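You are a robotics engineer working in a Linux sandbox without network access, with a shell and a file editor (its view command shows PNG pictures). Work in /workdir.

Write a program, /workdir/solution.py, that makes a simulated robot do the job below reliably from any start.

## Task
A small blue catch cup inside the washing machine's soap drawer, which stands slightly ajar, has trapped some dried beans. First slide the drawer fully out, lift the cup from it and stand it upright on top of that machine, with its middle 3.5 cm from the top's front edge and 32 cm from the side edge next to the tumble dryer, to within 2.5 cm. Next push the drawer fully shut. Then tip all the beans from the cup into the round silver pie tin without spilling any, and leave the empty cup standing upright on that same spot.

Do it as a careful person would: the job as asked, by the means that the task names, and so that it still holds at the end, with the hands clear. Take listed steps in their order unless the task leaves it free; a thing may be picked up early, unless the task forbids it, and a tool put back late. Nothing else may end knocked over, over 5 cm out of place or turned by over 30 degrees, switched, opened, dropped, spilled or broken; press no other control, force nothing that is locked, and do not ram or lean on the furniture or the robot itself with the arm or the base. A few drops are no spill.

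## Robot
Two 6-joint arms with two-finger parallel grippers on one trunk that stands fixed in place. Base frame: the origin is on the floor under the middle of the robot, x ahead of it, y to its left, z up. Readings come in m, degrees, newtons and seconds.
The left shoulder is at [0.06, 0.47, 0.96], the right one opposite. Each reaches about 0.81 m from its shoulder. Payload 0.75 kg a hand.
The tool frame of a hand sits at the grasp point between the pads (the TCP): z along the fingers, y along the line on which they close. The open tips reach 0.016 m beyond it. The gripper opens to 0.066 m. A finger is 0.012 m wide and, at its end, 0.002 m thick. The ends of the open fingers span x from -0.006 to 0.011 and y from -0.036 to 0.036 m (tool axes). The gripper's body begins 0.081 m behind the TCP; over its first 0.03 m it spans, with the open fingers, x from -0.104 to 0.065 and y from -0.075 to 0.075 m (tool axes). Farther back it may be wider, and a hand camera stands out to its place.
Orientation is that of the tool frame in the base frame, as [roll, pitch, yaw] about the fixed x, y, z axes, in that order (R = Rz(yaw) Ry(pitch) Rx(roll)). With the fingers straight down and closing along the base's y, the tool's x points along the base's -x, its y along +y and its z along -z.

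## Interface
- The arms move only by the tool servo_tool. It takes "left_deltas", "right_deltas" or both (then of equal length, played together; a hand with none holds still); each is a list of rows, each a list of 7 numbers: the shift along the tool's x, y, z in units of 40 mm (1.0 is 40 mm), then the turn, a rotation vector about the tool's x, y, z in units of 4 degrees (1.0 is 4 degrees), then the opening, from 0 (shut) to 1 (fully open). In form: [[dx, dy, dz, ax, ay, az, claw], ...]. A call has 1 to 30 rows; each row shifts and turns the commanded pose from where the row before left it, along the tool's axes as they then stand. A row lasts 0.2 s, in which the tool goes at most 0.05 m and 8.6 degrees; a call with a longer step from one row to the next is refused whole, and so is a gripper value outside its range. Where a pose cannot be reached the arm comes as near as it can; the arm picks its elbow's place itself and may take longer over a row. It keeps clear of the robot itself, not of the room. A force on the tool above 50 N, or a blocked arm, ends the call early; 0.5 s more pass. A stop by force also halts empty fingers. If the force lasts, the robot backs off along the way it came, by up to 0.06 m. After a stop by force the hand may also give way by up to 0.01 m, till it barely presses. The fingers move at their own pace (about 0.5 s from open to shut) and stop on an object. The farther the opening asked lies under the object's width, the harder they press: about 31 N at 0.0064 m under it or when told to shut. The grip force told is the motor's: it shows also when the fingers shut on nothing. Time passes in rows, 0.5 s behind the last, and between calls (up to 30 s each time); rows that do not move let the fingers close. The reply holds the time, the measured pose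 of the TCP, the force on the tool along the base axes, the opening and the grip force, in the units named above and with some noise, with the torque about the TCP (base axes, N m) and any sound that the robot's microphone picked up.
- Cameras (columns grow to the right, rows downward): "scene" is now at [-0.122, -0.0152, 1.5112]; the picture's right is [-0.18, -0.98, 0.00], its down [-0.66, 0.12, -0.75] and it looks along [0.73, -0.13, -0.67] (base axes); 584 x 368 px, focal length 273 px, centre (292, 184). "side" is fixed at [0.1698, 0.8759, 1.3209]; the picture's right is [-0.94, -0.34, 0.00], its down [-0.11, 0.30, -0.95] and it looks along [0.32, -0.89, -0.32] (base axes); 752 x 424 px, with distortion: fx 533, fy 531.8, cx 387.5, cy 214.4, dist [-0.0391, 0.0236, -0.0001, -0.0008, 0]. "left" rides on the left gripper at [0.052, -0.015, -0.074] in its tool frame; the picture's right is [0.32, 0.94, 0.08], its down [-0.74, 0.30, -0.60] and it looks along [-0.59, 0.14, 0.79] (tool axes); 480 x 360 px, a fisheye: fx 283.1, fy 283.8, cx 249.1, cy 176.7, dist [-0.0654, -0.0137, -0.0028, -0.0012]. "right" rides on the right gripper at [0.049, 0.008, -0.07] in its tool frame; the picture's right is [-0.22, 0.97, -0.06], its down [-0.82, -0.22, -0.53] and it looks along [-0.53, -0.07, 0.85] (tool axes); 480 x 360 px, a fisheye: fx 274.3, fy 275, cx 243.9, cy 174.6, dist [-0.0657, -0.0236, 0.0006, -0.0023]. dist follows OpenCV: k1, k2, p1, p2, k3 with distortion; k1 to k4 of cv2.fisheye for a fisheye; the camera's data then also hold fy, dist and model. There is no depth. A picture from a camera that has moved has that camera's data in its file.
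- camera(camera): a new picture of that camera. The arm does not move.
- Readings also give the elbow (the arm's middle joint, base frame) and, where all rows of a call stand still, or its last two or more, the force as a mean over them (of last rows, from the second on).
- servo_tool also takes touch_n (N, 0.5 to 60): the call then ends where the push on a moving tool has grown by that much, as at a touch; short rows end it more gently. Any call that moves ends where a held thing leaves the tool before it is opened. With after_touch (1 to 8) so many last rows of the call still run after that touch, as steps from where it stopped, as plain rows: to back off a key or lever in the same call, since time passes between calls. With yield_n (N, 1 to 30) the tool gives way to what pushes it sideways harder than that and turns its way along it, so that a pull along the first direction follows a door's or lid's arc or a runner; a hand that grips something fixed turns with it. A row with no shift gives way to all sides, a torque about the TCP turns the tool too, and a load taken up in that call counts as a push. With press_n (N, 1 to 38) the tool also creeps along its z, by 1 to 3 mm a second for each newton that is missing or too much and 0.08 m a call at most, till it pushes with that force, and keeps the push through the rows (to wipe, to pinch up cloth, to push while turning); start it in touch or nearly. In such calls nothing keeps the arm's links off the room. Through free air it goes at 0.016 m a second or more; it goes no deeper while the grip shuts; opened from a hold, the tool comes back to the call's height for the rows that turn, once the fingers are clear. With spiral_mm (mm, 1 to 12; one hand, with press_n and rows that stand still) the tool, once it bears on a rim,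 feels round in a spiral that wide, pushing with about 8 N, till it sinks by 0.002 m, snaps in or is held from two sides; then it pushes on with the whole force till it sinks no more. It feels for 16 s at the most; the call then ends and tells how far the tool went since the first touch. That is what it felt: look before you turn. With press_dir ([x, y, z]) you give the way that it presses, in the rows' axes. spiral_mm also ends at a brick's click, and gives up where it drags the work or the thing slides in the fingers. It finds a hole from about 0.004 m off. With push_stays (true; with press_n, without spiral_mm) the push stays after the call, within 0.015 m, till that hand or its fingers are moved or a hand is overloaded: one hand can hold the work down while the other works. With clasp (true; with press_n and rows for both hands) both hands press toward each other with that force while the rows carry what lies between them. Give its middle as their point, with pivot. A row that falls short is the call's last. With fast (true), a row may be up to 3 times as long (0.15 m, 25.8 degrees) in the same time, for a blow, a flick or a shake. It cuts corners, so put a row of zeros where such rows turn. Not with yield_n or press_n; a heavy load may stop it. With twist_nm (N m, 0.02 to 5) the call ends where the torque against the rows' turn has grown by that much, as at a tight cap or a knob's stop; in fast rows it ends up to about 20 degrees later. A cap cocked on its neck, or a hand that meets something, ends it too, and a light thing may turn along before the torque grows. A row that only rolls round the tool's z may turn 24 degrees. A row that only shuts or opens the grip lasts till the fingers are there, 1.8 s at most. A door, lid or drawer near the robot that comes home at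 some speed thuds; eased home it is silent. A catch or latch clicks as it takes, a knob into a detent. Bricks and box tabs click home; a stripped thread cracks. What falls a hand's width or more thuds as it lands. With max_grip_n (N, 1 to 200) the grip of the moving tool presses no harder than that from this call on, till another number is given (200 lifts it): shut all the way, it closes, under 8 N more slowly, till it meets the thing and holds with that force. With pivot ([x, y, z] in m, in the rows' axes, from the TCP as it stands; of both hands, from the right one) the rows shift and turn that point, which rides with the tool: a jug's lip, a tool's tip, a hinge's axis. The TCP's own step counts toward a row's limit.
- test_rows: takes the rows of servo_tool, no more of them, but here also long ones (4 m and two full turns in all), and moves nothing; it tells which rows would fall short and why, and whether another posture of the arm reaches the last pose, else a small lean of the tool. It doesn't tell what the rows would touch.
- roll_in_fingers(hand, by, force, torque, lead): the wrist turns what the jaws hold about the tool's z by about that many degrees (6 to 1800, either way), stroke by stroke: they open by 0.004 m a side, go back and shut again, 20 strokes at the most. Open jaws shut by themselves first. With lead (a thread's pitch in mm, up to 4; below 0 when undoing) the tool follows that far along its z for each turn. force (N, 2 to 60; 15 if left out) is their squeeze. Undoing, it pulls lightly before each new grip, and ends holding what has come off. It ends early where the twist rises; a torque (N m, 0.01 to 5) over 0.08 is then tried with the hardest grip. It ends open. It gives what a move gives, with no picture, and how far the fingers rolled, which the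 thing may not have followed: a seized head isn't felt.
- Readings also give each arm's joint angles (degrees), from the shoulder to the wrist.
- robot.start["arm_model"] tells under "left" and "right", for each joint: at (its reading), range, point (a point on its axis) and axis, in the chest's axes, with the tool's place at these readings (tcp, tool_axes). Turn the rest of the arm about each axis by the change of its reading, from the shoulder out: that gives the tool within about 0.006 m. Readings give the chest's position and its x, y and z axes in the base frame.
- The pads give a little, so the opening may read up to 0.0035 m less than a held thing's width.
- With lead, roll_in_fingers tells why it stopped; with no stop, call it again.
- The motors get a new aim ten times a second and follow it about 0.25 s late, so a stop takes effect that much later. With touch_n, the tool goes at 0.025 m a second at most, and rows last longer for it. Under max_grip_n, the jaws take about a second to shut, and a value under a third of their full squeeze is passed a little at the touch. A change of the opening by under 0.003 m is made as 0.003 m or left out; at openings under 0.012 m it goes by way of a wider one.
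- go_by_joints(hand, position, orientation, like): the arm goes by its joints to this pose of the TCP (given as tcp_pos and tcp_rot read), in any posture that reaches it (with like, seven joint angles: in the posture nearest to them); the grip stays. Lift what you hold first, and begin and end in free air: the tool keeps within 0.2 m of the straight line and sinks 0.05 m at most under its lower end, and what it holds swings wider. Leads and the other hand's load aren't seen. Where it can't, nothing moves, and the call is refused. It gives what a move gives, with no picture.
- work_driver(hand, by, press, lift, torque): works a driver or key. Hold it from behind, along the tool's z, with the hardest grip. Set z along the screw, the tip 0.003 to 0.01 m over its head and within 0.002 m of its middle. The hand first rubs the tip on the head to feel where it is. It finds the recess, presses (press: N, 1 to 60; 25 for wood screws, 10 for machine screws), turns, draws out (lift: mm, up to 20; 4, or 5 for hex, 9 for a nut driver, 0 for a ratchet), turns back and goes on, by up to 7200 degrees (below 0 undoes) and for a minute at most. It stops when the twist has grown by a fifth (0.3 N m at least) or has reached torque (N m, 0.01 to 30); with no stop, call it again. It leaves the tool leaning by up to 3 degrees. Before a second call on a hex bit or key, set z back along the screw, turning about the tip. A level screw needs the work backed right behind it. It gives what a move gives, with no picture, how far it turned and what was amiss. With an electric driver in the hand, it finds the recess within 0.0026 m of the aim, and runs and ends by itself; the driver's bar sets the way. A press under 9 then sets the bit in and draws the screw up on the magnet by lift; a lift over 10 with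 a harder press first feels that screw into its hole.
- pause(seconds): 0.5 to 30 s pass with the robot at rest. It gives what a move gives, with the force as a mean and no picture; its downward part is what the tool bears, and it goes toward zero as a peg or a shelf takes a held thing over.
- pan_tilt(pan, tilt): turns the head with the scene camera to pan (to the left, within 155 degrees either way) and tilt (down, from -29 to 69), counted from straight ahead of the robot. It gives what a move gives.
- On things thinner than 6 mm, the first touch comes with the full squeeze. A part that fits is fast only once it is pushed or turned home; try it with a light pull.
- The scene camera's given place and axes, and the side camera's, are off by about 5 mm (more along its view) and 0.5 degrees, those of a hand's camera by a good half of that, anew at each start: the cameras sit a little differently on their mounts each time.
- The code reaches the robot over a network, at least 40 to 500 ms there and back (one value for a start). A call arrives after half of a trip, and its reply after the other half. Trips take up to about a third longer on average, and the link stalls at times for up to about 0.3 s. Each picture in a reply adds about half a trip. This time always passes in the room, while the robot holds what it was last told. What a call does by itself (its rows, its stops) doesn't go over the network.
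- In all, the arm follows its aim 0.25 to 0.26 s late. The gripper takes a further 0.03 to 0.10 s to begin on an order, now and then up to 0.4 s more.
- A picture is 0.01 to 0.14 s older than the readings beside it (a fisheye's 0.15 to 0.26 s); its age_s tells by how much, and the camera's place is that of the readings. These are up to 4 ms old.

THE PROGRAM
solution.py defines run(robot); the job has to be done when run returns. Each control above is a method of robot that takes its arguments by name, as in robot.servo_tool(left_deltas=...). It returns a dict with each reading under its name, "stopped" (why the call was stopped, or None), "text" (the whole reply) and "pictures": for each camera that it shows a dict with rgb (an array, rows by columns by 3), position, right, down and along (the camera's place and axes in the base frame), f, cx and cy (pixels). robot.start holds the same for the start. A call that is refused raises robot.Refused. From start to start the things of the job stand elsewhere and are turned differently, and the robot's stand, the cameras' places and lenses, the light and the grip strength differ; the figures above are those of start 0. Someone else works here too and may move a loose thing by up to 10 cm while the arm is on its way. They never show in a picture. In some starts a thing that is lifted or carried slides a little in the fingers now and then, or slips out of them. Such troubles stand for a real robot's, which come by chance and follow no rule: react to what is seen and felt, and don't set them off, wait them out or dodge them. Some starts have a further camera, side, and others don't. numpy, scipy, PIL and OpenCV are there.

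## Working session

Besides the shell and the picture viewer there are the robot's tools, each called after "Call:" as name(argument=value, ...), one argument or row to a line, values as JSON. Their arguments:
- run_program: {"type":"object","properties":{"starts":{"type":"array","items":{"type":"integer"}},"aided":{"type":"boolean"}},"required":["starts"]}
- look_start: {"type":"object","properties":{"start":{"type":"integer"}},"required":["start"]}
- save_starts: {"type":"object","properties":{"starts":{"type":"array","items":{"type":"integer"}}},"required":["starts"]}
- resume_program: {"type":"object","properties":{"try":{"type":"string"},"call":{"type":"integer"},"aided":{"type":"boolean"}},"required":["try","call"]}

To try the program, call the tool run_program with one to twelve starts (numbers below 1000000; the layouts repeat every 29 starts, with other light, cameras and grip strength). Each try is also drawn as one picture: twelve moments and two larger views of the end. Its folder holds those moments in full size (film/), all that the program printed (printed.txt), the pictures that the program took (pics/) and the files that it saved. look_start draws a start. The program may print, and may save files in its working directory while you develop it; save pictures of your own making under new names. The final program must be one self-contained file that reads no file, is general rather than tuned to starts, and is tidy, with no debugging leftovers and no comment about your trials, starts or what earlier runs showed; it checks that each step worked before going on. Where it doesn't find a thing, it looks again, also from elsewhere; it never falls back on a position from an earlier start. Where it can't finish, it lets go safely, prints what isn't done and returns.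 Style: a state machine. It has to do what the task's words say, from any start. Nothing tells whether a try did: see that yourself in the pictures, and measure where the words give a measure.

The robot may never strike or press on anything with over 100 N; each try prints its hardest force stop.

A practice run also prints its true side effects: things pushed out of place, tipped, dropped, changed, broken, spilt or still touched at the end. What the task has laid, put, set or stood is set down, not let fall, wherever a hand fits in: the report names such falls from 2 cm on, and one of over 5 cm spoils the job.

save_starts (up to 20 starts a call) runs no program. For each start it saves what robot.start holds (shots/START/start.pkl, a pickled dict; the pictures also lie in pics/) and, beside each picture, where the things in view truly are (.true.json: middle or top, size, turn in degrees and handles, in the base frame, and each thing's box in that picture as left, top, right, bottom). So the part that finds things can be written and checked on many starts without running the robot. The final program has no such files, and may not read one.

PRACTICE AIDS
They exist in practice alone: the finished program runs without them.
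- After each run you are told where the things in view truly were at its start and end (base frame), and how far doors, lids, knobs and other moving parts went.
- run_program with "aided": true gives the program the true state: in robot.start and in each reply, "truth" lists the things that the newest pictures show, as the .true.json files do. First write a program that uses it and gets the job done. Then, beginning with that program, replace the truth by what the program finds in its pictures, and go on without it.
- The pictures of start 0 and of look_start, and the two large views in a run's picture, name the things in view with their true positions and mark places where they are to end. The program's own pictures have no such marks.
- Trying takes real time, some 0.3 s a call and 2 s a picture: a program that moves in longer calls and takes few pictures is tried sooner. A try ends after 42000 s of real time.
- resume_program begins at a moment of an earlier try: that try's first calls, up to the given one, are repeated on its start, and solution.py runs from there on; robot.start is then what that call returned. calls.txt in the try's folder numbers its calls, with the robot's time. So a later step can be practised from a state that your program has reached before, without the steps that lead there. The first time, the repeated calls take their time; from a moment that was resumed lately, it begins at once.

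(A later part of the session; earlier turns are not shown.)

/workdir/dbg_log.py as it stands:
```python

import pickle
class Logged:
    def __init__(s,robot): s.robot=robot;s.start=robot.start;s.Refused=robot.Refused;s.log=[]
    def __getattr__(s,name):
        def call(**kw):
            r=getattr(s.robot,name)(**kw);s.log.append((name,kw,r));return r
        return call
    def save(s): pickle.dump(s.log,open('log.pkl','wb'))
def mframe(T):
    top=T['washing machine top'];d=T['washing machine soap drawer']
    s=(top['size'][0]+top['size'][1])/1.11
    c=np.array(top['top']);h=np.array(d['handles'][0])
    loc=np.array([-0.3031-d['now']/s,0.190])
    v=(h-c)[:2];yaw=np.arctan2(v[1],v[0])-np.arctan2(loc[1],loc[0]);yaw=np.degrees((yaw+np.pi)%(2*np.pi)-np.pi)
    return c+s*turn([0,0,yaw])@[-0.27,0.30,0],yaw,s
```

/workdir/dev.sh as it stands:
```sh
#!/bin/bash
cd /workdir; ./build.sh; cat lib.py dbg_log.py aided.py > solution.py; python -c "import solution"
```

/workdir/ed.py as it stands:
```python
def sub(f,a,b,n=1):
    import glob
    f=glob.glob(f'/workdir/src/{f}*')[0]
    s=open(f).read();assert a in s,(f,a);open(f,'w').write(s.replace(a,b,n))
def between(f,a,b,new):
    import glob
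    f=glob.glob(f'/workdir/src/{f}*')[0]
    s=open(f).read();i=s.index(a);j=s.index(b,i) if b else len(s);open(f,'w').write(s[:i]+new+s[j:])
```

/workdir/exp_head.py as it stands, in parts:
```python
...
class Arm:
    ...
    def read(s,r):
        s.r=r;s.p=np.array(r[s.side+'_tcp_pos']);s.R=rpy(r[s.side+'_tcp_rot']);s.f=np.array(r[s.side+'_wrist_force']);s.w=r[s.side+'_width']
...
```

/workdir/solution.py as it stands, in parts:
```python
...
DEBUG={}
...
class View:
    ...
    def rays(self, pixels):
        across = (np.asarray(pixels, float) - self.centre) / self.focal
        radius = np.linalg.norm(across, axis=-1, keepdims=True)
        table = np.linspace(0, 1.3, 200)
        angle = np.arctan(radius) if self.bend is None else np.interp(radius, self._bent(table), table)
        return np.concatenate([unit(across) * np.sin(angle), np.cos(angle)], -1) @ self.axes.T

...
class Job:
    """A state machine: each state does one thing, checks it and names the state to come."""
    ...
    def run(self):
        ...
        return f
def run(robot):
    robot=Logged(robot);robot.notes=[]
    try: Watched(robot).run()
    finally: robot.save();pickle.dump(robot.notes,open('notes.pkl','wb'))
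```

```bash
cd /workdir && cat src/70_job.py
```

```text
# ---------------------------------------------------------------- ways to take hold

SPOT_FROM_FRONT, SPOT_FROM_SIDE = 0.035, 0.32
# Where one hand stands the cup on the robot's deck for the other, if neither reaches both ends of its way.
RELAY = np.array([0.115, 0.0, DECK_TOP])
PINCH_WIDTH, GRIP_FORCE, POUR_LEAN, PART_WAY = 0.05, 12, 65, 0.12
# The drawer is pulled and pushed against its stops gently first, and harder only if that won't do.
FORCES = (12, 22, 34)


class Pinch(namedtuple("Pinch", "side y lean tilt")):
    """A hold on the top edge of the drawer's front plate."""

    def pose(self, washer):
        """The open hand astride the plate, one fingertip in the gap behind it."""
        axes = along_drawer(washer, self.side, self.lean, self.tilt)
        rearward = axes[:, 1] * np.sign(axes[:, 1] @ washer.axes[:, 0])
        edge = washer.at([PLATE_BACK_X - washer.opening, self.y, PLATE_TOP_Z])
        return Pose(edge + rearward * (0.009 - PINCH_WIDTH / 2), axes)

    def holding(self, washer, opening):
        """The hand on the plate of a drawer that is so far out, as upright as its reach allows."""
        point = washer.at([-opening, self.y, PLATE_TOP_Z - 0.01])
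        poses = [Pose(point, along_drawer(washer, self.side, self.lean, tilt)) for tilt in range(6, self.tilt + 1, 2)]
        return next((pose for pose in poses if reaches(self.side, [pose], 0.585)), poses[-1])

    def pull(self, washer):
        return [self.holding(washer, min(opening, TRAVEL - 0.005)) for opening in (washer.opening + 0.06, TRAVEL)]


class Grip(namedtuple("Grip", "side lean drawer_axes")):
    """A hold on the cup's wall. Outside the drawer the hand just leans toward its shoulder."""

    def upright(self, foot):
        return facing(self.side, foot + GRIP_HEIGHT * UP, self.lean)

    def pose(self, foot):
        if self.drawer_axes is None:
            return self.upright(foot)
        closing = self.drawer_axes[:, 1]
        toward_rim = 0.7 * (CUP_HEIGHT - GRIP_HEIGHT) * closing[2] * closing
        return Pose(foot + GRIP_HEIGHT * UP + toward_rim, self.drawer_axes)


def approach(pose):
    return [backed(pose, distance) for distance in (0.09, 0.045, 0.02, 0)]


class Push(namedtuple("Push", "side y slant first_lean lean")):
    """A push of the shut fingers on the drawer's front plate."""

    def pose(self, washer, opening, lean):
        """The hand just touching a drawer that is so far out."""
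        tip = washer.at([0, self.y, PLATE_TOP_Z - 0.032])
        pose = backed(Pose(tip, grip_axes(washer.yaw + 180 + self.slant, lean)), TIP)
        points = washer.local(hand_points(pose, 0))
        foremost = points[points[:, 2] < PLATE_TOP_Z, 0].max()
        return shifted(pose, washer.axes[:, 0] * washer.size * (PANEL_X - opening - foremost))

    def way(self, washer):
        first = self.pose(washer, max(washer.opening, AJAR) + 0.03, self.first_lean)
        return [shifted(first, 0.07 * UP), first, self.pose(washer, 0.025, self.lean)]


def pouring(side, tin):
    """The poses of a hand that rolls the cup over low above the tin, as near its middle as it reaches, or None."""
    toward = unit((SHOULDER[side] - tin) * [1, 1, 0])
    way = 1 if side == "left" else -1
    for short in np.arange(0.005, 0.061, 0.005):
        over = tin + toward * short - way * np.cross(UP, toward) * 0.025
        poses = []
        for roll, height, more_lean in ((0, 0.095, 0), (45, 0.088, 0), (90, 0.088, 0), (130, 0.083, 0),
                                        (160, 0.083, 0), (172, 0.105, 10)):
            pose = facing(side, over + height * UP + 0.001 * more_lean * toward, POUR_LEAN + more_lean)
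            poses.append(Pose(pose.position, pose.axes @ turn([0, 0, way * roll])))
        if reaches(side, poses, 0.598):
            return poses
    return None


def looking_down(side, point, eye):
    """A hand whose camera, at eye in the tool's axes, looks down from this point."""
    axes = turn([0, 0, 20 if side == "left" else -20]) @ facing(side, point, 26).axes @ turn([0, 0, 180])
    return Pose(point - axes @ eye, axes)


# ---------------------------------------------------------------- the job

HEAD_TURNS = ((-8, 50), (-18, 44), (6, 46), (-32, 52), (20, 54))
STEPS = ("slide the drawer out", "stand the cup on its spot", "push the drawer shut",
         "tip the beans into the tin", "leave the empty cup on its spot")


class Job:
    """A state machine: each state does one thing, checks it and names the state to come."""

    def __init__(self, robot):
        self.robot = robot
        self.arms = {side: Arm(robot, side) for side in SHOULDER}
        self.washer = self.tin = self.cup = None
        self.grip = self.pinch = None
        # The machine as the hand that pulled the drawer saw and felt it.
        self.felt = None
        # The pushes tried on the drawer, and whether each ended against a firm stop.
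        self.pushes = {}
        # Where the hand that took the cup last found it, less where the head saw it.
        self.hand_offset = np.zeros(3)
        self.steps_done = 0

    def run(self):
        state, setbacks = self.survey, 0
        for _ in range(40):
            try:
                state = state()
            except (Setback, self.robot.Refused) as trouble:
                print(f"{state.__name__}: {trouble}")
                setbacks += 1
                self.let_go()
            if state is None or setbacks > 10:
                break
        left_over = STEPS[self.steps_done:]
        print("Not done: " + "; ".join(left_over) if left_over else "The job is done.")

    # ------------------------------------------------------------ states

    def survey(self):
        for arm in self.arms.values():
            self.park(arm)
        self.robot.pan_tilt(pan=HEAD_TURNS[0][0], tilt=HEAD_TURNS[0][1])
        self.washer = self.look_for("the washing machine", find_washer)
        return self.open_drawer

    def open_drawer(self):
        self.look_for_tin()
        self.look_at_drawer()
        pinch = self.choose_pinch()
        arm, seen = self.arms[pinch.side], self.washer
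        arm.set_claw(PINCH_WIDTH)
        self.come_to(arm, backed(pinch.pose(seen), 0.09))
        for distance in (0.04, 0.035):
            seen = refine_washer(arm.view(), arm.pose.position, seen) or seen
            arm.advance(backed(pinch.pose(seen), distance).position, run_up=distance < 0.04)
        arm.advance(pinch.pose(seen).position, within=0.018)
        arm.set_claw(0, GRIP_FORCE)
        if arm.width < 0.012:
            raise Setback("the fingers missed the drawer's front")
        arm.follow(pinch.pull(seen), 0.01, 3.0, touching=True)
        for force in FORCES:
            arm.press(-seen.axes[:, 0], force)
            at_stop = arm.width > 0.012 and abs(seen.local(arm.pose.position)[0] + TRAVEL) < 0.018
            if at_stop or arm.width < 0.012:
                break
        arm.follow([arm.pose], touching=True)
        slip = (seen.local(arm.pose.position)[0] + TRAVEL) * at_stop
        self.pinch, self.felt = pinch, seen._replace(origin=seen.at([slip, 0, 0]))
        arm.set_claw(PINCH_WIDTH)
        self.withdraw(arm)
        if self.look_at_drawer() < TRAVEL - (0.015 if at_stop else 0.005):
            raise Setback("the drawer is not fully out")
        self.steps_done = 1
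        return self.place_cup

    def place_cup(self):
        self.look_for_cup()
        if np.linalg.norm(self.cup - self.spot) < 0.013:
            if self.steps_done in (1, 4):
                self.steps_done += 1
            return {2: self.ease_drawer, 3: self.pour, 5: None}[self.steps_done]
        self.look_for_tin()
        grip, foot = self.choose_carry()
        self.take_cup(grip)
        self.stand_cup(foot)
        return self.place_cup

    def ease_drawer(self):
        """Start the drawer with the open hand astride its front, as the deck may leave no room before it."""
        opening = self.look_at_drawer()
        if opening < PART_WAY + 0.03:
            return self.shut_drawer
        arm = self.arms[self.pinch.side]
        first, last, clear = (self.pinch.holding(self.felt, out) for out in (opening, PART_WAY - 0.017, PART_WAY))
        arm.set_claw(PINCH_WIDTH)
        self.come_to(arm, backed(first, 0.08))
        arm.follow([first], 0.012)
        arm.follow([last, clear], 0.01, touching=True)
        self.withdraw(arm)
        return self.ease_drawer

    def shut_drawer(self):
        self.look_at_drawer()
        push, inward = self.choose_push(), self.washer.axes[:, 0]
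        arm, way = self.arms[push.side], push.way(self.washer)
        self.pushes[push] = False
        arm.set_claw(0, GRIP_FORCE)
        self.come_to(arm, way[0])
        arm.follow(way[1:2], 0.015)
        arm.follow(way[2:], 0.008, 3.0, touching=True)
        for force in FORCES:
            if not self.latched:
                self.pushes[push] = arm.press(inward, force)
        arm.follow([shifted(way[2], 0.015 * UP - 0.03 * inward)], touching=True)
        self.withdraw(arm)
        if self.look_at_drawer() > 0 or not (self.latched or sum(self.pushes.values()) > 1):
            raise Setback("the drawer is not fully shut")
        self.steps_done = 3
        return self.pour

    def pour(self):
        self.look_for_cup()
        self.look_for_tin()
        grip = self.choose_pour(self.cup)
        if grip is None:
            if self.choose_pour(self.spot) is None or np.linalg.norm(self.cup - self.spot) < 0.013:
                raise Setback("no hand reaches both the cup and the tin")
            return self.place_cup
        self.take_cup(grip)
        self.lift_cup(self.washer.origin[2] + self.hand_offset[2] + 0.058)
        for _ in range(3):
            tin, poses = self.tin, pouring(grip.side, self.tin + self.hand_offset)
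            if poses is None:
                raise Setback("the tin is out of this hand's reach")
            self.carry(poses[:1])
            self.look_for_tin()
            if np.linalg.norm(self.tin - tin) < 0.022:
                self.carry(poses[1:3], 4.0)
                self.carry(poses[3:], 2.5)
                self.carry(poses[-2::-1], 7.0)
                self.stand_cup(self.spot)
                return self.check_empty
        raise Setback("the tin's place is in doubt")

    def check_empty(self):
        self.look_for_cup()
        poses = {side: looking_down(side, self.cup + 0.19 * UP, arm.eye) for side, arm in self.arms.items()}
        arm = self.arms[min(poses, key=lambda side: stretch(side, poses[side]))]
        self.come_to(arm, poses[arm.side])
        view = arm.view()
        foot = self.cup_from_hand(view)
        self.withdraw(arm)
        if holds_beans(view, foot, self.washer.size):
            print("check_empty: beans are left in the cup")
            return self.pour
        self.steps_done = 4
        return self.place_cup

    # ------------------------------------------------------------ looking

    def head_view(self):
        view = View(self.robot.camera(camera="scene")["pictures"]["scene"])
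        for arm in self.arms.values():
            hide_arm(view, arm)
        return view

    def look_for(self, name, find):
        """Look with the head, first as it stands and then turned in other ways."""
        found = find(self.head_view())
        for pan, tilt in HEAD_TURNS[1:] + HEAD_TURNS[:1]:
            if found is None:
                self.robot.pan_tilt(pan=pan, tilt=tilt)
                found = find(self.head_view())
        if found is None:
            raise Setback(f"{name} is not in sight")
        return found

    def look_for_tin(self):
        self.tin = self.look_for("the tin", lambda view: find_tin(view, self.washer, self.tin))

    def look_at_drawer(self):
        opening = self.look_for("the drawer", lambda view: drawer_opening(view, self.washer))
        self.washer = self.washer._replace(opening=opening)
        return opening

    def look_for_cup(self):
        washer, step = self.washer, 0.005
        drawer = washer.at(grid(np.arange(0.035 - washer.opening, 0.01, step),
                                np.arange(WALL_YS[-1] + 0.02, WALL_YS[0] - 0.02, step), [DRAWER_FLOOR_Z]))
        top = washer.at(grid(np.arange(0, DEPTH, step), np.arange(-WIDTH, 0, step), [0]))
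        deck = grid(np.arange(0, DECK_FRONT, step), np.arange(-0.15, 0.15, step), [DECK_TOP])
        places = np.concatenate([drawer, top, deck])
        likely = drawer if self.cup is None else places[np.linalg.norm(places - self.cup, axis=1) < 0.13]
        on_the_way = places[washer.local(places)[:, 0] < 0.2]

        def find(view):
            found = find_cup(view, likely, washer.size, 0.001)
            return find_cup(view, on_the_way, washer.size, 0.001) if found is None else found

        self.cup = self.look_for("the cup", find)

    def cup_from_hand(self, view):
        steps = np.arange(-0.036, 0.037, 0.003)
        foot = find_cup(view, self.cup + grid(steps, steps, np.linspace(-0.018, 0.018, 7)), self.washer.size, 0.01)
        if foot is None or np.linalg.norm(foot - self.cup) > 0.04:
            raise Setback("the cup is not where it was")
        return foot

    # ------------------------------------------------------------ choosing

    @property
    def spot(self):
        return self.washer.origin + self.washer.axes @ [SPOT_FROM_FRONT, -SPOT_FROM_SIDE, 0]

    @property
    def latched(self):
        return any(arm.clicks for arm in self.arms.values())

    def room(self, poses, width):
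        return clearance(poses, width, self.washer, self.tin)

    def choose_pinch(self):
        """The hold on the drawer with the most room; among equals the most upright, by the left hand."""
        options = {}
        for pinch in map(Pinch._make, product(self.arms, (-0.068, -0.06, -0.076), (0, 15, 30), (22, 30, 38, 8))):
            way = approach(pinch.pose(self.washer))
            if runs_smoothly(pinch.side, way + pinch.pull(self.washer)):
                awkward = 3 * (pinch.side == "right") + 0.1 * pinch.lean + 0.05 * abs(pinch.tilt - 22)
                options[pinch] = min(1000 * self.room(way, PINCH_WIDTH), 8) - awkward
        if not options:
            raise Setback("the drawer is out of reach")
        return max(options, key=options.get)

    def choose_push(self):
        """The push with the most room, and among equals the straightest."""
        options = {}
        for push in map(Push._make, product(self.arms, (-0.11, -0.17, -0.05), (0, 25, -25), (35, 22, 10), (35, 45, 55))):
            way = push.way(self.washer)
            shut, beyond = (push.pose(self.washer, opening, push.lean) for opening in (0.005, -0.015))
            if runs_smoothly(push.side, way + [beyond]):
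                room = min(self.room(way[:2], 0), clearance([shut], 0, self.washer._replace(opening=-0.02), self.tin))
                awkward = 0.08 * abs(push.slant) + 0.02 * abs(push.lean - push.first_lean) + 10 * abs(push.y + 0.11)
                tried = sum(2 * (push.side == old.side) + 4 * (push.lean == old.lean) for old in self.pushes)
                options[push] = min(1000 * room, 12) - awkward - tried
        if not options:
            raise Setback("the drawer is out of reach")
        return max(options, key=options.get)

    def choose_carry(self):
        """A hold on the cup, and where that hand is to take it: to its spot, or else to the relay."""
        in_drawer = self.cup[2] < min(self.washer.origin[2], DECK_TOP) - 0.04
        postures = list(product((0, 5, 10, 14), (0, 6, 12, 18, -8, -16)) if in_drawer else product((15, 30, 45, 60), [0]))
        options = []
        for side, (lean, tilt), (foot, detour) in product(self.arms, postures, ((self.spot, 0), (RELAY, 3))):
            grip = Grip(side, lean, along_drawer(self.washer, side, lean, tilt) if in_drawer else None)
            way = approach(grip.pose(self.cup))
            if reaches(side, way + [grip.upright(foot), grip.upright(foot + 0.055 * UP)]):
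                awkward = detour + (0.1 if in_drawer else 0.01) * lean + 0.15 * abs(tilt)
                options.append((min(1000 * self.room(way, FULL_WIDTH), 8) - awkward, grip, foot))
        if not options:
            raise Setback("the cup is out of reach")
        return max(options, key=lambda option: option[0])[1:]

    def choose_pour(self, foot):
        """The hold on a cup standing here with which it gets nearest to the tin's middle, or None."""
        options = {}
        for side in self.arms:
            grip, poses = Grip(side, POUR_LEAN, None), pouring(side, self.tin)
            way = approach(grip.pose(foot))
            if poses and reaches(side, way + [grip.pose(self.spot)], 0.599) and self.room(way, FULL_WIDTH) > 0:
                options[grip] = np.linalg.norm((poses[0].position - self.tin)[:2]) + 0.012 * (side == "left")
        return min(options, key=options.get, default=None)

    # ------------------------------------------------------------ handling

    def park(self, arm):
        arm.swing(Pose(SHOULDER[arm.side] + [0.22, 0, 0.2], grip_axes(180, 0)))

    def safely_above(self, arm, pose):
        high = shifted(pose, max(self.washer.origin[2] + 0.17 - pose.position[2], 0.03) * UP)
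        while not reaches(arm.side, [high], 0.585):
            high = shifted(high, 0.01 * unit(SHOULDER[arm.side] - backed(high, HAND).position))
        return high

    def come_to(self, arm, pose):
        arm.swing(self.safely_above(arm, pose))
        arm.follow([pose], 0.02)

    def withdraw(self, arm):
        """Back the hand out the way its fingers point, and park it."""
        clear = shifted(backed(arm.pose, 0.06), 0.012 * UP)
        arm.follow([clear], 0.008, touching=True)
        arm.follow([self.safely_above(arm, backed(clear, 0.03))], touching=True)
        self.park(arm)

    def take_cup(self, grip):
        """Line the fingers up with the cup by the hand's camera, and close them on it."""
        arm = self.arms[grip.side]
        arm.set_claw(FULL_WIDTH)
        slope = np.sin(np.radians(grip.lean))
        lookout, near = backed(grip.pose(self.cup), 0.1), 0.042 + 0.012 * slope
        self.come_to(arm, shifted(lookout, (0.012 + 0.018 * slope) * lookout.axes[:, 0]))
        foot = self.cup_from_hand(arm.view())
        for attempt in range(7):
            arm.advance(backed(grip.pose(foot), near).position, run_up=attempt > 0)
            foot = self.cup_from_hand(arm.view())
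            off = (grip.pose(foot).position - arm.pose.position) @ arm.pose.axes - [0.002, 0, near]
            if np.all(np.abs(off) < [0.007, 0.0015 + 0.0004 * attempt, 0.012]):
                break
        else:
            raise Setback("the fingers did not line up with the cup")
        arm.advance(grip.pose(foot).position, within=0.018)
        arm.set_claw(0, GRIP_FORCE)
        self.grip, self.hand_offset = grip, foot - self.cup
        self.check_hold()

    def check_hold(self):
        if abs(self.arms[self.grip.side].width + 0.003 - 2 * CUP_RADIUS * self.washer.size) > 0.008:
            self.grip = None
            raise Setback("the cup is not between the fingers")

    def carry(self, poses, step_angle=4.0, step=0.02):
        self.arms[self.grip.side].follow(poses, step, step_angle)
        self.check_hold()

    def lift_cup(self, level):
        """Raise the cup's foot to this level, out of the drawer the way the hand went in."""
        pose = self.arms[self.grip.side].pose
        rise = level + GRIP_HEIGHT - pose.position[2]
        if rise > 0:
            inward = self.washer.axes[:, 0]
            slope = 0 if self.grip.drawer_axes is None else self.grip.drawer_axes[:, 2] @ inward
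            self.carry([shifted(pose, rise * (UP - slope * inward))], step=0.012)

    def stand_cup(self, foot):
        """Carry the cup over to a place, let it down till it stands, and leave it."""
        arm, top = self.arms[self.grip.side], self.washer.origin[2]
        over_top = max(foot[2], self.cup[2]) > top - 0.02 and max(foot[0], self.cup[0]) > DECK_FRONT + 0.1
        level = top + 0.055 if over_top else max(top + PLATE_TOP_Z, DECK_TOP) + 0.03
        self.lift_cup(level)
        down = self.grip.upright(foot + self.hand_offset)
        self.carry([shifted(down, (level - foot[2]) * UP), shifted(down, 0.025 * UP)])
        self.carry([shifted(down, 0.006 * UP)], step=0.004)
        arm.press(-UP, 4)
        arm.set_claw(FULL_WIDTH)
        self.grip, self.cup = None, foot
        self.withdraw(arm)

    def let_go(self):
        """After a setback: put the cup down if it is held, and get the hands clear."""
        for _ in range(3):
            with suppress(Setback, self.robot.Refused):
                if self.grip:
                    self.check_hold()
                    self.stand_cup(self.spot if reaches(self.grip.side, [self.grip.upright(self.spot)], 0.6) else RELAY)
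        for arm in self.arms.values():
            with suppress(Setback, self.robot.Refused):
                if self.grip and self.grip.side == arm.side:
                    arm.press(-UP, 4)
                if self.washer and np.linalg.norm((arm.pose.position - SHOULDER[arm.side])[:2]) > 0.26:
                    arm.set_claw(min(arm.width + 0.015, FULL_WIDTH))
                    self.withdraw(arm)
        self.grip = None
```

```bash
cd /workdir && ls runs | tail -12 && ls runs/$(ls runs | tail -1) && ls runs/$(ls runs | tail -1)/film && cat ed.py events.py
```

```text
015_start27
015_start28
015_start33
015_start5
015_start6
015_start8
016_start13
016_start20
016_start3
016_start6
016_start8
016_start9
calls.txt
film
film.png
log.pkl
notes.pkl
pics
printed.txt
solution.py
00_0s.png
01_8s.png
02_37s.png
03_48s.png
04_73s.png
05_86s.png
06_118s.png
07_135s.png
08_153s.png
09_164s.png
10_211s.png
11_244s.png
def sub(f,a,b,n=1):
    import glob
    f=glob.glob(f'/workdir/src/{f}*')[0]
    s=open(f).read();assert a in s,(f,a);open(f,'w').write(s.replace(a,b,n))
def between(f,a,b,new):
    import glob
    f=glob.glob(f'/workdir/src/{f}*')[0]
    s=open(f).read();i=s.index(a);j=s.index(b,i) if b else len(s);open(f,'w').write(s[:i]+new+s[j:])
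from logs import *
import sys,geo
f=lambda v:','.join('%d'%round(x*1000) for x in v)
for run in sys.argv[1:]:
  L=pickle.load(open(f'runs/{run}/log.pkl','rb'));N=pickle.load(open(f'runs/{run}/notes.pkl','rb'));P={};out=[];last=None;held=None
  for i,(n,kw,r) in enumerate(L,1):
    if 'left_tcp_pos' in r:last=r
    for m in N:
        if m[0]==i and m[1].startswith(('choose','let_go')):out.append(f"{i}:{m[1].replace('choose_','').upper()}")
    if r.get('heard','click')!='click' or r.get('stopped') or 'out of reach' in r['text']:out.append(f"{i}:[{r.get('heard','')} {str(r['stopped'] or '')[:70]} {'SHORT'*('out of reach' in r['text'])}]")
    for t in r.get('truth') or []:
        if 'moves' in t or 'centre' not in t:continue
        c=np.array(t['centre']);nm=t['name']
        if nm not in('humidity cup','pie tin'):continue
        if nm=='humidity cup':
            h=[(s,arm_of(s,last)) for s in SHOULDER];h=[a.pose.axes.T@(c-a.pose.position) for s,a in h if np.linalg.norm(c-a.pose.position)<.05 and .04<a.width<.062]
            was=held;held=h[0] if h else None
            if h and was is not None and np.linalg.norm(held-was)>.009:out.append(f'{i}:slide({f(held-was)})')
            dr=[x for x in r['truth'] if 'soap' in x['name']]
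            if h or was is not None or (dr and abs(dr[0]['now']-P.get('dr',0))>.002):
                P[nm]=c;P['dr']=dr[0]['now'] if dr else P.get('dr');continue
        if nm in P and np.linalg.norm(c-P[nm])>.004:out.append(f"{i}:{nm.split()[-1]}({f(c-P[nm])})")
        P[nm]=c
  print(run,' '.join(out)[:700])
```

View /workdir/runs/016_start9/film.png

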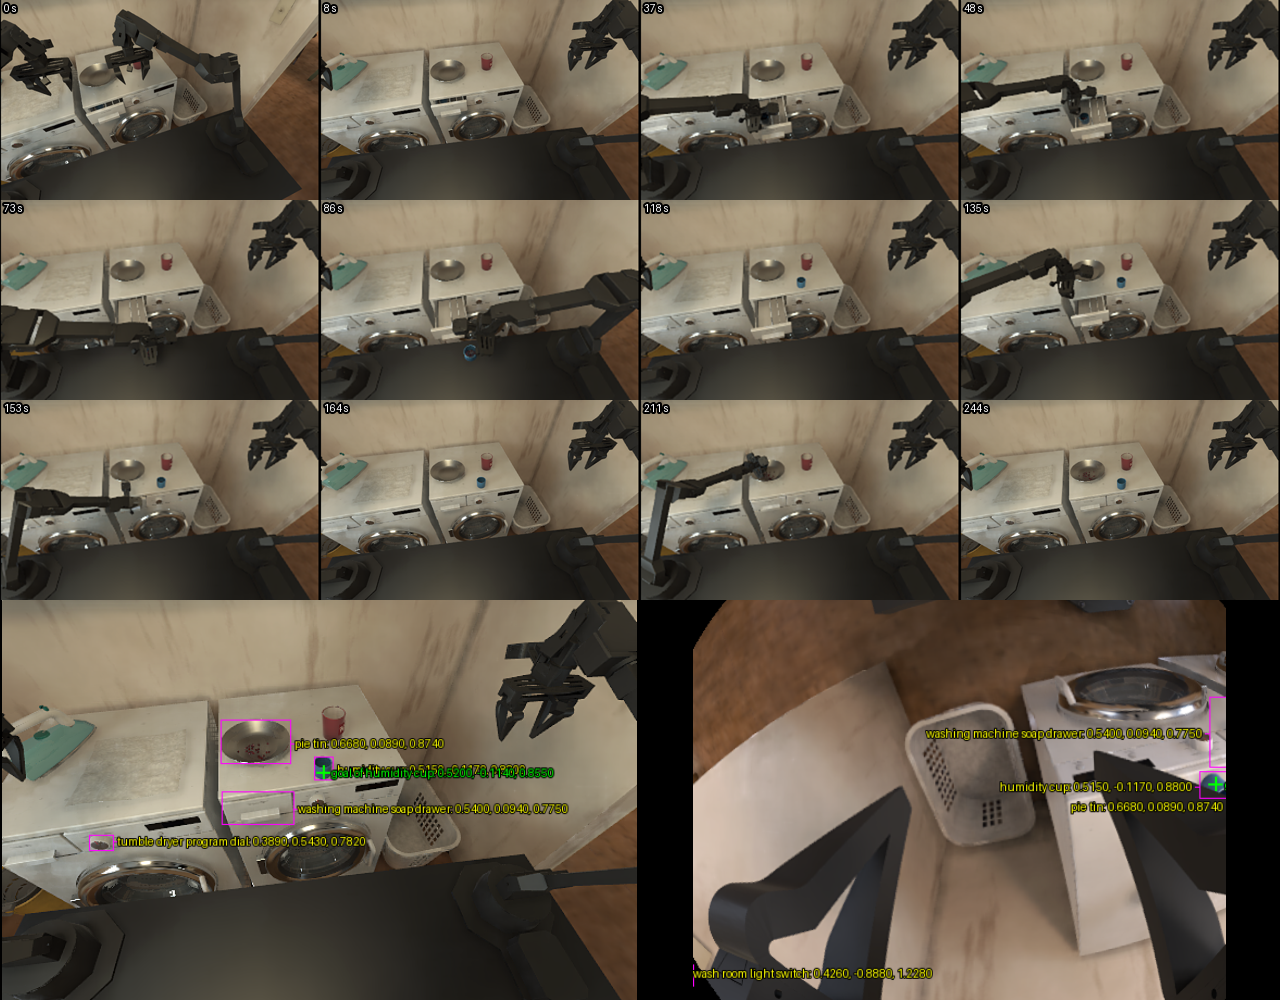

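```bash
cd /workdir && cp -r src src_bak5 && python - <<'E'
from ed import *
between('10','def angle_between','def circle','')
between('10','    def rays(self','def sample','\n')
E
grep -n "rays\|on_level\|angle_between" src/*.py t_*.py logs.py geo.py | head
cat > src_doc.txt <<'E'
"""Take the catch cup out of a washing machine's soap drawer and empty its beans into a pie tin.

The head's camera finds the machine, the tin and the cup; a hand's camera guides the last
centimetres of each grasp. Job is the state machine that does the steps and checks each of them.
"""

E
cat > final.sh <<'E'
#!/bin/bash
cd /workdir
python - <<'P'
import glob,re
parts=[open(f).read().strip('\n') for f in sorted(glob.glob('src/*.py'))]
s=open('src_doc.txt').read()+'\n\n\n'.join(parts)+'\n\n\ndef run(robot):\n    Job(robot).run()\n'
s=re.sub(r'^ *DEBUG\.update\(.*\)\n','',s,flags=re.M)
assert 'DEBUG' not in s
open('solution.py','w').write(s)
P
python -c "import solution"; python -m pyflakes solution.py 2>/dev/null; wc -l solution.py
E
chmod +x final.sh; ./final.sh; ./dev.sh
```

```text
1166 solution.py
```

Call:
run_program(
  starts=[0,7,11,12,14,16,17,18],
  aided=true,
)

```text
start 0: the program ran to its end; ended at 244 s after 171 calls; force stops 0; side effects: none; picture: runs/017_start0/film.png
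truly, at the start (base frame, m): washing machine soap drawer middle [0.51, 0.097, 0.784], slid to 0.0408 (shut 0.0, open 0.204); humidity cup middle [0.535, 0.141, 0.78], turned 178.0 degrees; washing machine top top [0.744, -0.103, 0.866], turned -92.0 degrees; pie tin middle [0.674, 0.091, 0.885], turned 115.0 degrees; washing machine program dial middle [0.449, -0.085, 0.791], turned to -0.0 degrees (shut 0.0, open 315.0); tumble dryer start button middle [0.453, 0.303, 0.775], slid to -0.0 (shut 0.0, open 0.002); washing machine power button middle [0.451, -0.244, 0.775], slid to -0.0 (shut 0.0, open 0.002)
truly, at the end (base frame, m): washing machine soap drawer middle [0.55, 0.095, 0.784], slid to -0.0 (shut 0.0, open 0.204); humidity cup middle [0.503, -0.11, 0.892], turned 146.0 degrees; washing machine top top [0.744, -0.103, 0.866], turned -92.0 degrees; pie tin middle [0.674, 0.091, 0.885], turned 115.0 degrees; tumble dryer program dial middle [0.456, 0.568, 0.791], turned to -0.0 degrees (shut 0.0, open 315.0); washing machine start button middle [0.446, -0.351, 0.775], slid to -0.0 (shut 0.0, open 0.002); tumble dryer start button middle [0.453, 0.303, 0.775], slid to -0.0 (shut 0.0, open 0.002)
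truly, parts that move: washing machine soap drawer slides from 0 (shut) to 204 (open) mm: 40.8 at the start, -0 to 204.1 on the way, -0 at the end; washing machine program dial turns from 0 (shut) to 315 (open) degrees: -0 at the start, -0 to -0 on the way, -0 at the end; tumble dryer start button slides from 0 (shut) to 2 (open) mm: -0 at the start, -0 to -0 on the way, -0 at the end; washing machine power button slides from 0 (shut) to 2 (open) mm: -0 at the start, -0 to -0 on the way, -0 at the end; tumble dryer program dial turns from 0 (shut) to 315 (open) degrees: -0 at the start, -0 to -0 on the way, -0 at the end; tumble dryer power button slides from 0 (shut) to 2 (open) mm: -0 at the start, -0 to -0 on the way, -0 at the end; washing machine start button slides from 0 (shut) to 2 (open) mm: -0 at the start, -0 to -0 on the way, -0 at the end; washing machine door turns from 0 (shut) to 130 (open) degrees: 0 at the start, 0 to 0 on the way, 0 at the end
The job is done.

start 7: the program ran to its end; ended at 216 s after 128 calls; force stops 0; side effects: none; picture: runs/017_start7/film.png
truly, at the start (base frame, m): washing machine soap drawer middle [0.525, -0.046, 0.776], slid to 0.04 (shut 0.0, open 0.2); humidity cup middle [0.552, -0.005, 0.773], turned 174.0 degrees; washing machine top top [0.744, -0.254, 0.856], turned -96.0 degrees; pie tin middle [0.684, -0.071, 0.875], turned 148.0 degrees; washing machine program dial middle [0.456, -0.221, 0.783], turned to -0.0 degrees (shut 0.0, open 315.0); tumble dryer start button middle [0.481, 0.158, 0.767], slid to -0.0 (shut 0.0, open 0.002)
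truly, at the end (base frame, m): washing machine soap drawer middle [0.563, -0.05, 0.776], slid to 0.001 (shut 0.0, open 0.2); humidity cup middle [0.497, -0.252, 0.882], turned 104.0 degrees; washing machine top top [0.744, -0.254, 0.856], turned -96.0 degrees; pie tin middle [0.684, -0.071, 0.875], turned 148.0 degrees; washing machine start button middle [0.439, -0.481, 0.767], slid to -0.0 (shut 0.0, open 0.002); tumble dryer program dial middle [0.498, 0.418, 0.783], turned to -0.0 degrees (shut 0.0, open 315.0); washing machine power button middle [0.449, -0.376, 0.767], slid to -0.0 (shut 0.0, open 0.002)
truly, parts that move: washing machine soap drawer slides from 0 (shut) to 200 (open) mm: 40 at the start, -0 to 200 on the way, 1 at the end; washing machine program dial turns from 0 (shut) to 315 (open) degrees: -0 at the start, -0 to -0 on the way, -0 at the end; tumble dryer start button slides from 0 (shut) to 2 (open) mm: -0 at the start, -0 to -0 on the way, -0 at the end; tumble dryer program dial turns from 0 (shut) to 315 (open) degrees: -0 at the start, -0 to -0 on the way, -0 at the end; washing machine start button slides from 0 (shut) to 2 (open) mm: -0 at the start, -0 to -0 on the way, -0 at the end; washing machine power button slides from 0 (shut) to 2 (open) mm: -0 at the start, -0 to -0 on the way, -0 at the end; tumble dryer power button slides from 0 (shut) to 2 (open) mm: -0 at the start, -0 to -0 on the way, -0 at the end; washing machine door turns from 0 (shut) to 130 (open) degrees: 0 at the start, 0 to 0 on the way, 0 at the end
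The job is done.

start 11: the program ran to its end; ended at 236 s after 167 calls; force stops 0; side effects: none; picture: runs/017_start11/film.png
truly, at the start (base frame, m): washing machine soap drawer middle [0.514, 0.053, 0.766], slid to 0.04 (shut 0.0, open 0.2); humidity cup middle [0.539, 0.096, 0.763], turned 178.0 degrees; washing machine top top [0.744, -0.142, 0.847], turned -92.0 degrees; pie tin middle [0.578, 0.042, 0.865], turned 19.0 degrees; washing machine program dial middle [0.455, -0.125, 0.773], turned to -0.0 degrees (shut 0.0, open 315.0); tumble dryer start button middle [0.459, 0.255, 0.757], slid to -0.0 (shut 0.0, open 0.002); tumble dryer power button middle [0.464, 0.36, 0.757], slid to -0.0 (shut 0.0, open 0.002)
truly, at the end (base frame, m): washing machine soap drawer middle [0.554, 0.052, 0.766], slid to -0.0 (shut 0.0, open 0.2); humidity cup middle [0.506, -0.15, 0.872], turned 141.0 degrees; washing machine top top [0.744, -0.142, 0.847], turned -92.0 degrees; pie tin middle [0.578, 0.042, 0.865], turned 19.0 degrees; tumble dryer program dial middle [0.462, 0.515, 0.773], turned to -0.0 degrees (shut 0.0, open 315.0); washing machine start button middle [0.452, -0.385, 0.757], slid to -0.0 (shut 0.0, open 0.002)
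truly, parts that move: washing machine soap drawer slides from 0 (shut) to 200 (open) mm: 40 at the start, -0 to 200 on the way, -0 at the end; washing machine program dial turns from 0 (shut) to 315 (open) degrees: -0 at the start, -0 to -0 on the way, -0 at the end; tumble dryer start button slides from 0 (shut) to 2 (open) mm: -0 at the start, -0 to -0 on the way, -0 at the end; tumble dryer power button slides from 0 (shut) to 2 (open) mm: -0 at the start, -0 to -0 on the way, -0 at the end; tumble dryer program dial turns from 0 (shut) to 315 (open) degrees: -0 at the start, -0 to -0 on the way, -0 at the end; washing machine start button slides from 0 (shut) to 2 (open) mm: -0 at the start, -0 to -0 on the way, -0 at the end; washing machine power button slides from 0 (shut) to 2 (open) mm: -0 at the start, -0 to -0 on the way, -0 at the end; washing machine door turns from 0 (shut) to 130 (open) degrees: 0 at the start, 0 to 0 on the way, 0 at the end
The job is done.

start 12: the program ran to its end; ended at 225 s after 138 calls; force stops 0; side effects: none; picture: runs/017_start12/film.png
truly, at the start (base frame, m): washing machine soap drawer middle [0.518, -0.012, 0.76], slid to 0.0394 (shut 0.0, open 0.197); humidity cup middle [0.544, 0.028, 0.757], turned 174.0 degrees; washing machine top top [0.733, -0.217, 0.84], turned -96.0 degrees; pie tin middle [0.66, -0.051, 0.858], turned 163.0 degrees; washing machine program dial middle [0.45, -0.184, 0.767], turned to -0.0 degrees (shut 0.0, open 315.0); drink bottle cap middle [0.524, -0.425, 0.999], turned 79.0 degrees; tumble dryer start button middle [0.474, 0.189, 0.751], slid to -0.0 (shut 0.0, open 0.002)
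truly, at the end (base frame, m): washing machine soap drawer middle [0.557, -0.016, 0.76], slid to -0.0 (shut 0.0, open 0.197); humidity cup middle [0.501, -0.224, 0.864], turned 119.0 degrees; washing machine top top [0.733, -0.217, 0.84], turned -96.0 degrees; pie tin middle [0.66, -0.05, 0.858], turned 163.0 degrees; drink bottle cap middle [0.524, -0.425, 0.999], turned 79.0 degrees; drink bottle middle [0.524, -0.425, 0.922], turned 79.0 degrees; washing machine start button middle [0.433, -0.44, 0.751], slid to -0.0 (shut 0.0, open 0.002); tumble dryer program dial middle [0.491, 0.445, 0.767], turned to -0.0 degrees (shut 0.0, open 315.0)
truly, parts that move: washing machine soap drawer slides from 0 (shut) to 197 (open) mm: 39.4 at the start, -0 to 197 on the way, -0 at the end; washing machine program dial turns from 0 (shut) to 315 (open) degrees: -0 at the start, -0 to -0 on the way, -0 at the end; tumble dryer start button slides from 0 (shut) to 2 (open) mm: -0 at the start, -0 to -0 on the way, -0 at the end; tumble dryer program dial turns from 0 (shut) to 315 (open) degrees: -0 at the start, -0 to -0 on the way, -0 at the end; washing machine start button slides from 0 (shut) to 2 (open) mm: -0 at the start, -0 to -0 on the way, -0 at the end; tumble dryer power button slides from 0 (shut) to 2 (open) mm: -0 at the start, -0 to -0 on the way, -0 at the end; washing machine power button slides from 0 (shut) to 2 (open) mm: -0 at the start, -0 to -0 on the way, -0 at the end; washing machine door turns from 0 (shut) to 130 (open) degrees: 0 at the start, 0 to 0 on the way, 0 at the end
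The job is done.

start 14: the program ran to its end; ended at 258 s after 165 calls; force stops 0; side effects: none; picture: runs/017_start14/film.png
truly, at the start (base frame, m): washing machine soap drawer middle [0.537, 0.103, 0.764], slid to 0.0393 (shut 0.0, open 0.196); humidity cup middle [0.557, 0.147, 0.761], turned -177.0 degrees; washing machine top top [0.78, -0.067, 0.843], turned -87.0 degrees; pie tin middle [0.668, 0.101, 0.862], turned -143.0 degrees; washing machine program dial middle [0.496, -0.077, 0.771], turned to -0.0 degrees (shut 0.0, open 315.0); tumble dryer start button middle [0.465, 0.295, 0.755], slid to -0.0 (shut 0.0, open 0.002)
truly, at the end (base frame, m): washing machine soap drawer middle [0.576, 0.105, 0.764], slid to -0.0 (shut 0.0, open 0.196); humidity cup middle [0.546, -0.106, 0.868], turned 137.0 degrees; washing machine top top [0.78, -0.067, 0.843], turned -87.0 degrees; pie tin middle [0.668, 0.101, 0.862], turned -143.0 degrees; tumble dryer program dial middle [0.444, 0.55, 0.771], turned to -0.0 degrees (shut 0.0, open 315.0)
truly, parts that move: washing machine soap drawer slides from 0 (shut) to 196 (open) mm: 39.3 at the start, -0 to 196.4 on the way, -0 at the end; washing machine program dial turns from 0 (shut) to 315 (open) degrees: -0 at the start, -0 to -0 on the way, -0 at the end; tumble dryer start button slides from 0 (shut) to 2 (open) mm: -0 at the start, -0 to -0 on the way, -0 at the end; tumble dryer program dial turns from 0 (shut) to 315 (open) degrees: -0 at the start, -0 to -0 on the way, -0 at the end; tumble dryer power button slides from 0 (shut) to 2 (open) mm: -0 at the start, -0 to -0 on the way, -0 at the end; washing machine power button slides from 0 (shut) to 2 (open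) mm: -0 at the start, -0 to -0 on the way, -0 at the end; washing machine door turns from 0 (shut) to 130 (open) degrees: 0 at the start, 0 to 0 on the way, 0 at the end; washing machine start button slides from 0 (shut) to 2 (open) mm: -0 at the start, -0 to -0 on the way, -0 at the end
The job is done.

start 16: the program ran to its end; ended at 238 s after 156 calls; force stops 0; side effects: none; picture: runs/017_start16/film.png
truly, at the start (base frame, m): washing machine soap drawer middle [0.568, 0.065, 0.762], slid to 0.0391 (shut 0.0, open 0.196); humidity cup middle [0.595, 0.105, 0.759], turned 174.0 degrees; washing machine top top [0.781, -0.14, 0.841], turned -96.0 degrees; pie tin middle [0.639, 0.076, 0.859], turned 76.0 degrees; washing machine program dial middle [0.499, -0.106, 0.769], turned to -0.0 degrees (shut 0.0, open 315.0)
truly, at the end (base frame, m): washing machine soap drawer middle [0.607, 0.061, 0.762], slid to 0.0 (shut 0.0, open 0.196); humidity cup middle [0.546, -0.143, 0.865], turned 139.0 degrees; washing machine top top [0.781, -0.14, 0.841], turned -96.0 degrees; pie tin middle [0.639, 0.076, 0.859], turned 76.0 degrees
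truly, parts that move: washing machine soap drawer slides from 0 (shut) to 196 (open) mm: 39.1 at the start, -0 to 195.7 on the way, 0 at the end; washing machine program dial turns from 0 (shut) to 315 (open) degrees: -0 at the start, -0 to -0 on the way, -0 at the end; wash room light switch turns from 0 (shut) to 50 (open) degrees: 50 at the start, 50 to 50 on the way, 50 at the end; tumble dryer start button slides from 0 (shut) to 2 (open) mm: -0 at the start, -0 to -0 on the way, -0 at the end; tumble dryer power button slides from 0 (shut) to 2 (open) mm: -0 at the start, -0 to -0 on the way, -0 at the end; tumble dryer program dial turns from 0 (shut) to 315 (open) degrees: -0 at the start, -0 to -0 on the way, -0 at the end; washing machine power button slides from 0 (shut) to 2 (open) mm: -0 at the start, -0 to -0 on the way, -0 at the end; washing machine door turns from 0 (shut) to 130 (open) degrees: 0 at the start, 0 to 0 on the way, 0 at the end
The job is done.

start 17: the program ran to its end; ended at 285 s after 160 calls; force stops 0; side effects: none; picture: runs/017_start17/film.png
truly, at the start (base frame, m): washing machine soap drawer middle [0.502, 0.056, 0.759], slid to 0.0392 (shut 0.0, open 0.196); humidity cup middle [0.527, 0.098, 0.756], turned 176.0 degrees; washing machine top top [0.722, -0.14, 0.838], turned -94.0 degrees; pie tin middle [0.639, 0.032, 0.856], turned 22.0 degrees; washing machine program dial middle [0.44, -0.117, 0.766], turned to -0.0 degrees (shut 0.0, open 315.0); tumble dryer start button middle [0.452, 0.255, 0.75], slid to -0.0 (shut 0.0, open 0.002); washing machine power button middle [0.438, -0.269, 0.75], slid to -0.0 (shut 0.0, open 0.002)
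truly, at the end (base frame, m): washing machine soap drawer middle [0.541, 0.054, 0.759], slid to -0.0 (shut 0.0, open 0.196); humidity cup middle [0.497, -0.152, 0.862], turned 142.0 degrees; washing machine top top [0.722, -0.14, 0.838], turned -94.0 degrees; pie tin middle [0.639, 0.032, 0.856], turned 22.0 degrees; tumble dryer program dial middle [0.461, 0.51, 0.766], turned to -0.0 degrees (shut 0.0, open 315.0); washing machine start button middle [0.431, -0.371, 0.75], slid to -0.0 (shut 0.0, open 0.002)
truly, parts that move: washing machine soap drawer slides from 0 (shut) to 196 (open) mm: 39.2 at the start, -0 to 195.9 on the way, -0 at the end; washing machine program dial turns from 0 (shut) to 315 (open) degrees: -0 at the start, -0 to -0 on the way, -0 at the end; tumble dryer start button slides from 0 (shut) to 2 (open) mm: -0 at the start, -0 to -0 on the way, -0 at the end; washing machine power button slides from 0 (shut) to 2 (open) mm: -0 at the start, -0 to -0 on the way, -0 at the end; tumble dryer program dial turns from 0 (shut) to 315 (open) degrees: -0 at the start, -0 to -0 on the way, -0 at the end; washing machine start button slides from 0 (shut) to 2 (open) mm: -0 at the start, -0 to -0 on the way, -0 at the end; tumble dryer power button slides from 0 (shut) to 2 (open) mm: -0 at the start, -0 to -0 on the way, -0 at the end; washing machine door turns from 0 (shut) to 130 (open) degrees: 0 at the start, 0 to 0 on the way, 0 at the end
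The job is done.

start 18: the program ran to its end; ended at 287 s after 153 calls; force stops 0; side effects: none; picture: runs/017_start18/film.png
truly, at the start (base frame, m): washing machine soap drawer middle [0.516, 0.043, 0.786], slid to 0.0408 (shut 0.0, open 0.204); humidity cup middle [0.542, 0.086, 0.782], turned 176.0 degrees; washing machine top top [0.745, -0.161, 0.868], turned -94.0 degrees; pie tin middle [0.613, 0.019, 0.887], turned -78.0 degrees; washing machine program dial middle [0.451, -0.137, 0.793], turned to -0.0 degrees (shut 0.0, open 315.0); tumble dryer start button middle [0.464, 0.25, 0.776], slid to -0.0 (shut 0.0, open 0.002)
truly, at the end (base frame, m): washing machine soap drawer middle [0.556, 0.04, 0.786], slid to 0.0006 (shut 0.0, open 0.204); humidity cup middle [0.501, -0.156, 0.893], turned 142.0 degrees; washing machine top top [0.745, -0.161, 0.868], turned -94.0 degrees; pie tin middle [0.613, 0.019, 0.887], turned -78.0 degrees; tumble dryer program dial middle [0.473, 0.515, 0.793], turned to -0.0 degrees (shut 0.0, open 315.0); wipes lid middle [0.669, -0.35, 1.065], turned 169.0 degrees; wipes tub middle [0.669, -0.35, 0.972], turned 169.0 degrees; washing machine power button middle [0.449, -0.296, 0.776], slid to -0.0 (shut 0.0, open 0.002)
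truly, parts that move: washing machine soap drawer slides from 0 (shut) to 204 (open) mm: 40.8 at the start, 0.6 to 203.8 on the way, 0.6 at the end; washing machine program dial turns from 0 (shut) to 315 (open) degrees: -0 at the start, -0 to -0 on the way, -0 at the end; tumble dryer start button slides from 0 (shut) to 2 (open) mm: -0 at the start, -0 to -0 on the way, -0 at the end; tumble dryer program dial turns from 0 (shut) to 315 (open) degrees: -0 at the start, -0 to -0 on the way, -0 at the end; tumble dryer power button slides from 0 (shut) to 2 (open) mm: -0 at the start, -0 to -0 on the way, -0 at the end; washing machine start button slides from 0 (shut) to 2 (open) mm: -0 at the start, -0 to -0 on the way, -0 at the end; washing machine power button slides from 0 (shut) to 2 (open) mm: -0 at the start, -0 to -0 on the way, -0 at the end; washing machine door turns from 0 (shut) to 130 (open) degrees: 0 at the start, 0 to 0 on the way, 0 at the end
The job is done.
```

```bash
cd /workdir && python events.py 017_start{0,7,11,12,14,16,17,18} && cat t_push.py && python t_push.py 017_start7 && python t_push.py 017_start18
```

```text
017_start0 6:PINCH 27:CARRY 51:CARRY 88:PUSH 103:POUR
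017_start7 6:PINCH 27:CARRY 58:PUSH 72:POUR 91:slide(-11,-3,-1)
017_start11 6:PINCH 27:CARRY 56:CARRY 90:PUSH 104:POUR
017_start12 6:PINCH 27:CARRY 64:PUSH 78:POUR
017_start14 6:PINCH 27:CARRY 48:CARRY 85:PUSH 98:POUR
017_start16 6:PINCH 27:CARRY 51:CARRY 88:PUSH 102:POUR 119:slide(-8,-8,0)
017_start17 6:PINCH 27:CARRY 56:CARRY 90:PUSH 105:POUR 122:slide(-5,-19,0)
017_start18 6:PINCH 27:CARRY 54:CARRY 88:PUSH 101:POUR 116:slide(4,11,0)
from logs import *
import geo,sys
np.set_printoptions(precision=0,suppress=True,linewidth=200)
for run in sys.argv[1:]:
  L=pickle.load(open(f'runs/{run}/log.pkl','rb'));N=pickle.load(open(f'runs/{run}/notes.pkl','rb'))
  T={};on=0
  for i,(n,kw,r) in enumerate(L,1):
    for t in r.get('truth') or []:T[t['name']]=t
    if n=='camera':on=0
    for m in N:
        if m[0]==i and m[1]=='choose_push':on=i+3;print(m[2])
    if on and i>on and n=='servo_tool':
        o,R,k=geo.mframe(T);s=kw.get('hand') or ('left' if 'left_deltas' in kw else 'right')
        A=arm_of(s,r);tip=(backed(A.pose,-TIP).position-o)@R/k
        w=Washer(o,bearing_of(R[:,0]),k,-.05);tin=np.array([*T['pie tin']['centre'][:2],o[2]])
        if tip[2]<0:print(i,kw.get('press_n',''),'now %.1f'%(T['washing machine soap drawer']['now']*1000),'tip',tip*1000,'room %.0f tin %.0f'%(clearance([A.pose],0,w,tin+1)*1000,clearance([A.pose],0,w._replace(origin=o+1),tin)*1000),np.array(r[s+'_wrist_force'])@R,np.delete(r[s+'_joint angles'],2)*READING_SIGN[s],r.get('heard',''))
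Push(side='left', y=-0.11, slant=0, first_lean=35, lean=35)
62  now 121.7 tip [-159. -106.  -61.] room 40 tin 40 [ 0. -2.  6.] [-72.  44.  80.  43.  50. -93.] 
63  now 25.4 tip [ -36. -106.  -62.] room 35 tin 102 [-16.  21.   4.] [-61.  56.  55.  36.  53. -73.] 
64 12 now 3.0 tip [ -14. -106.  -62.] room 13 tin 84 [-19.  22.   4.] [-59.  60.  48.  34.  55. -69.] 
65 12 now -0.0 tip [ -10. -109.  -63.] room 9 tin 79 [-19.  13.   9.] [-58.  62.  43.  32.  58. -66.] click
67  now 1.0 tip [-101. -107.   -1.] room 101 tin 122 [ 13. -21.  -6.] [-66.  44.  67.  36.  58. -77.] 
Push(side='left', y=-0.11, slant=0, first_lean=35, lean=35)
92  now 125.9 tip [-165. -120.  -58.] room 30 tin 30 [-0. -2.  6.] [ -72.   31.  101.   48.   45. -102.] 
93  now 20.9 tip [ -37. -120.  -56.] room 36 tin 61 [-11.  15.   4.] [-58.  40.  82.  42.  43. -82.] 
94 12 now 0.8 tip [ -17. -120.  -56.] room 16 tin 41 [-14.  16.   5.] [-56.  43.  78.  40.  44. -78.] click
```

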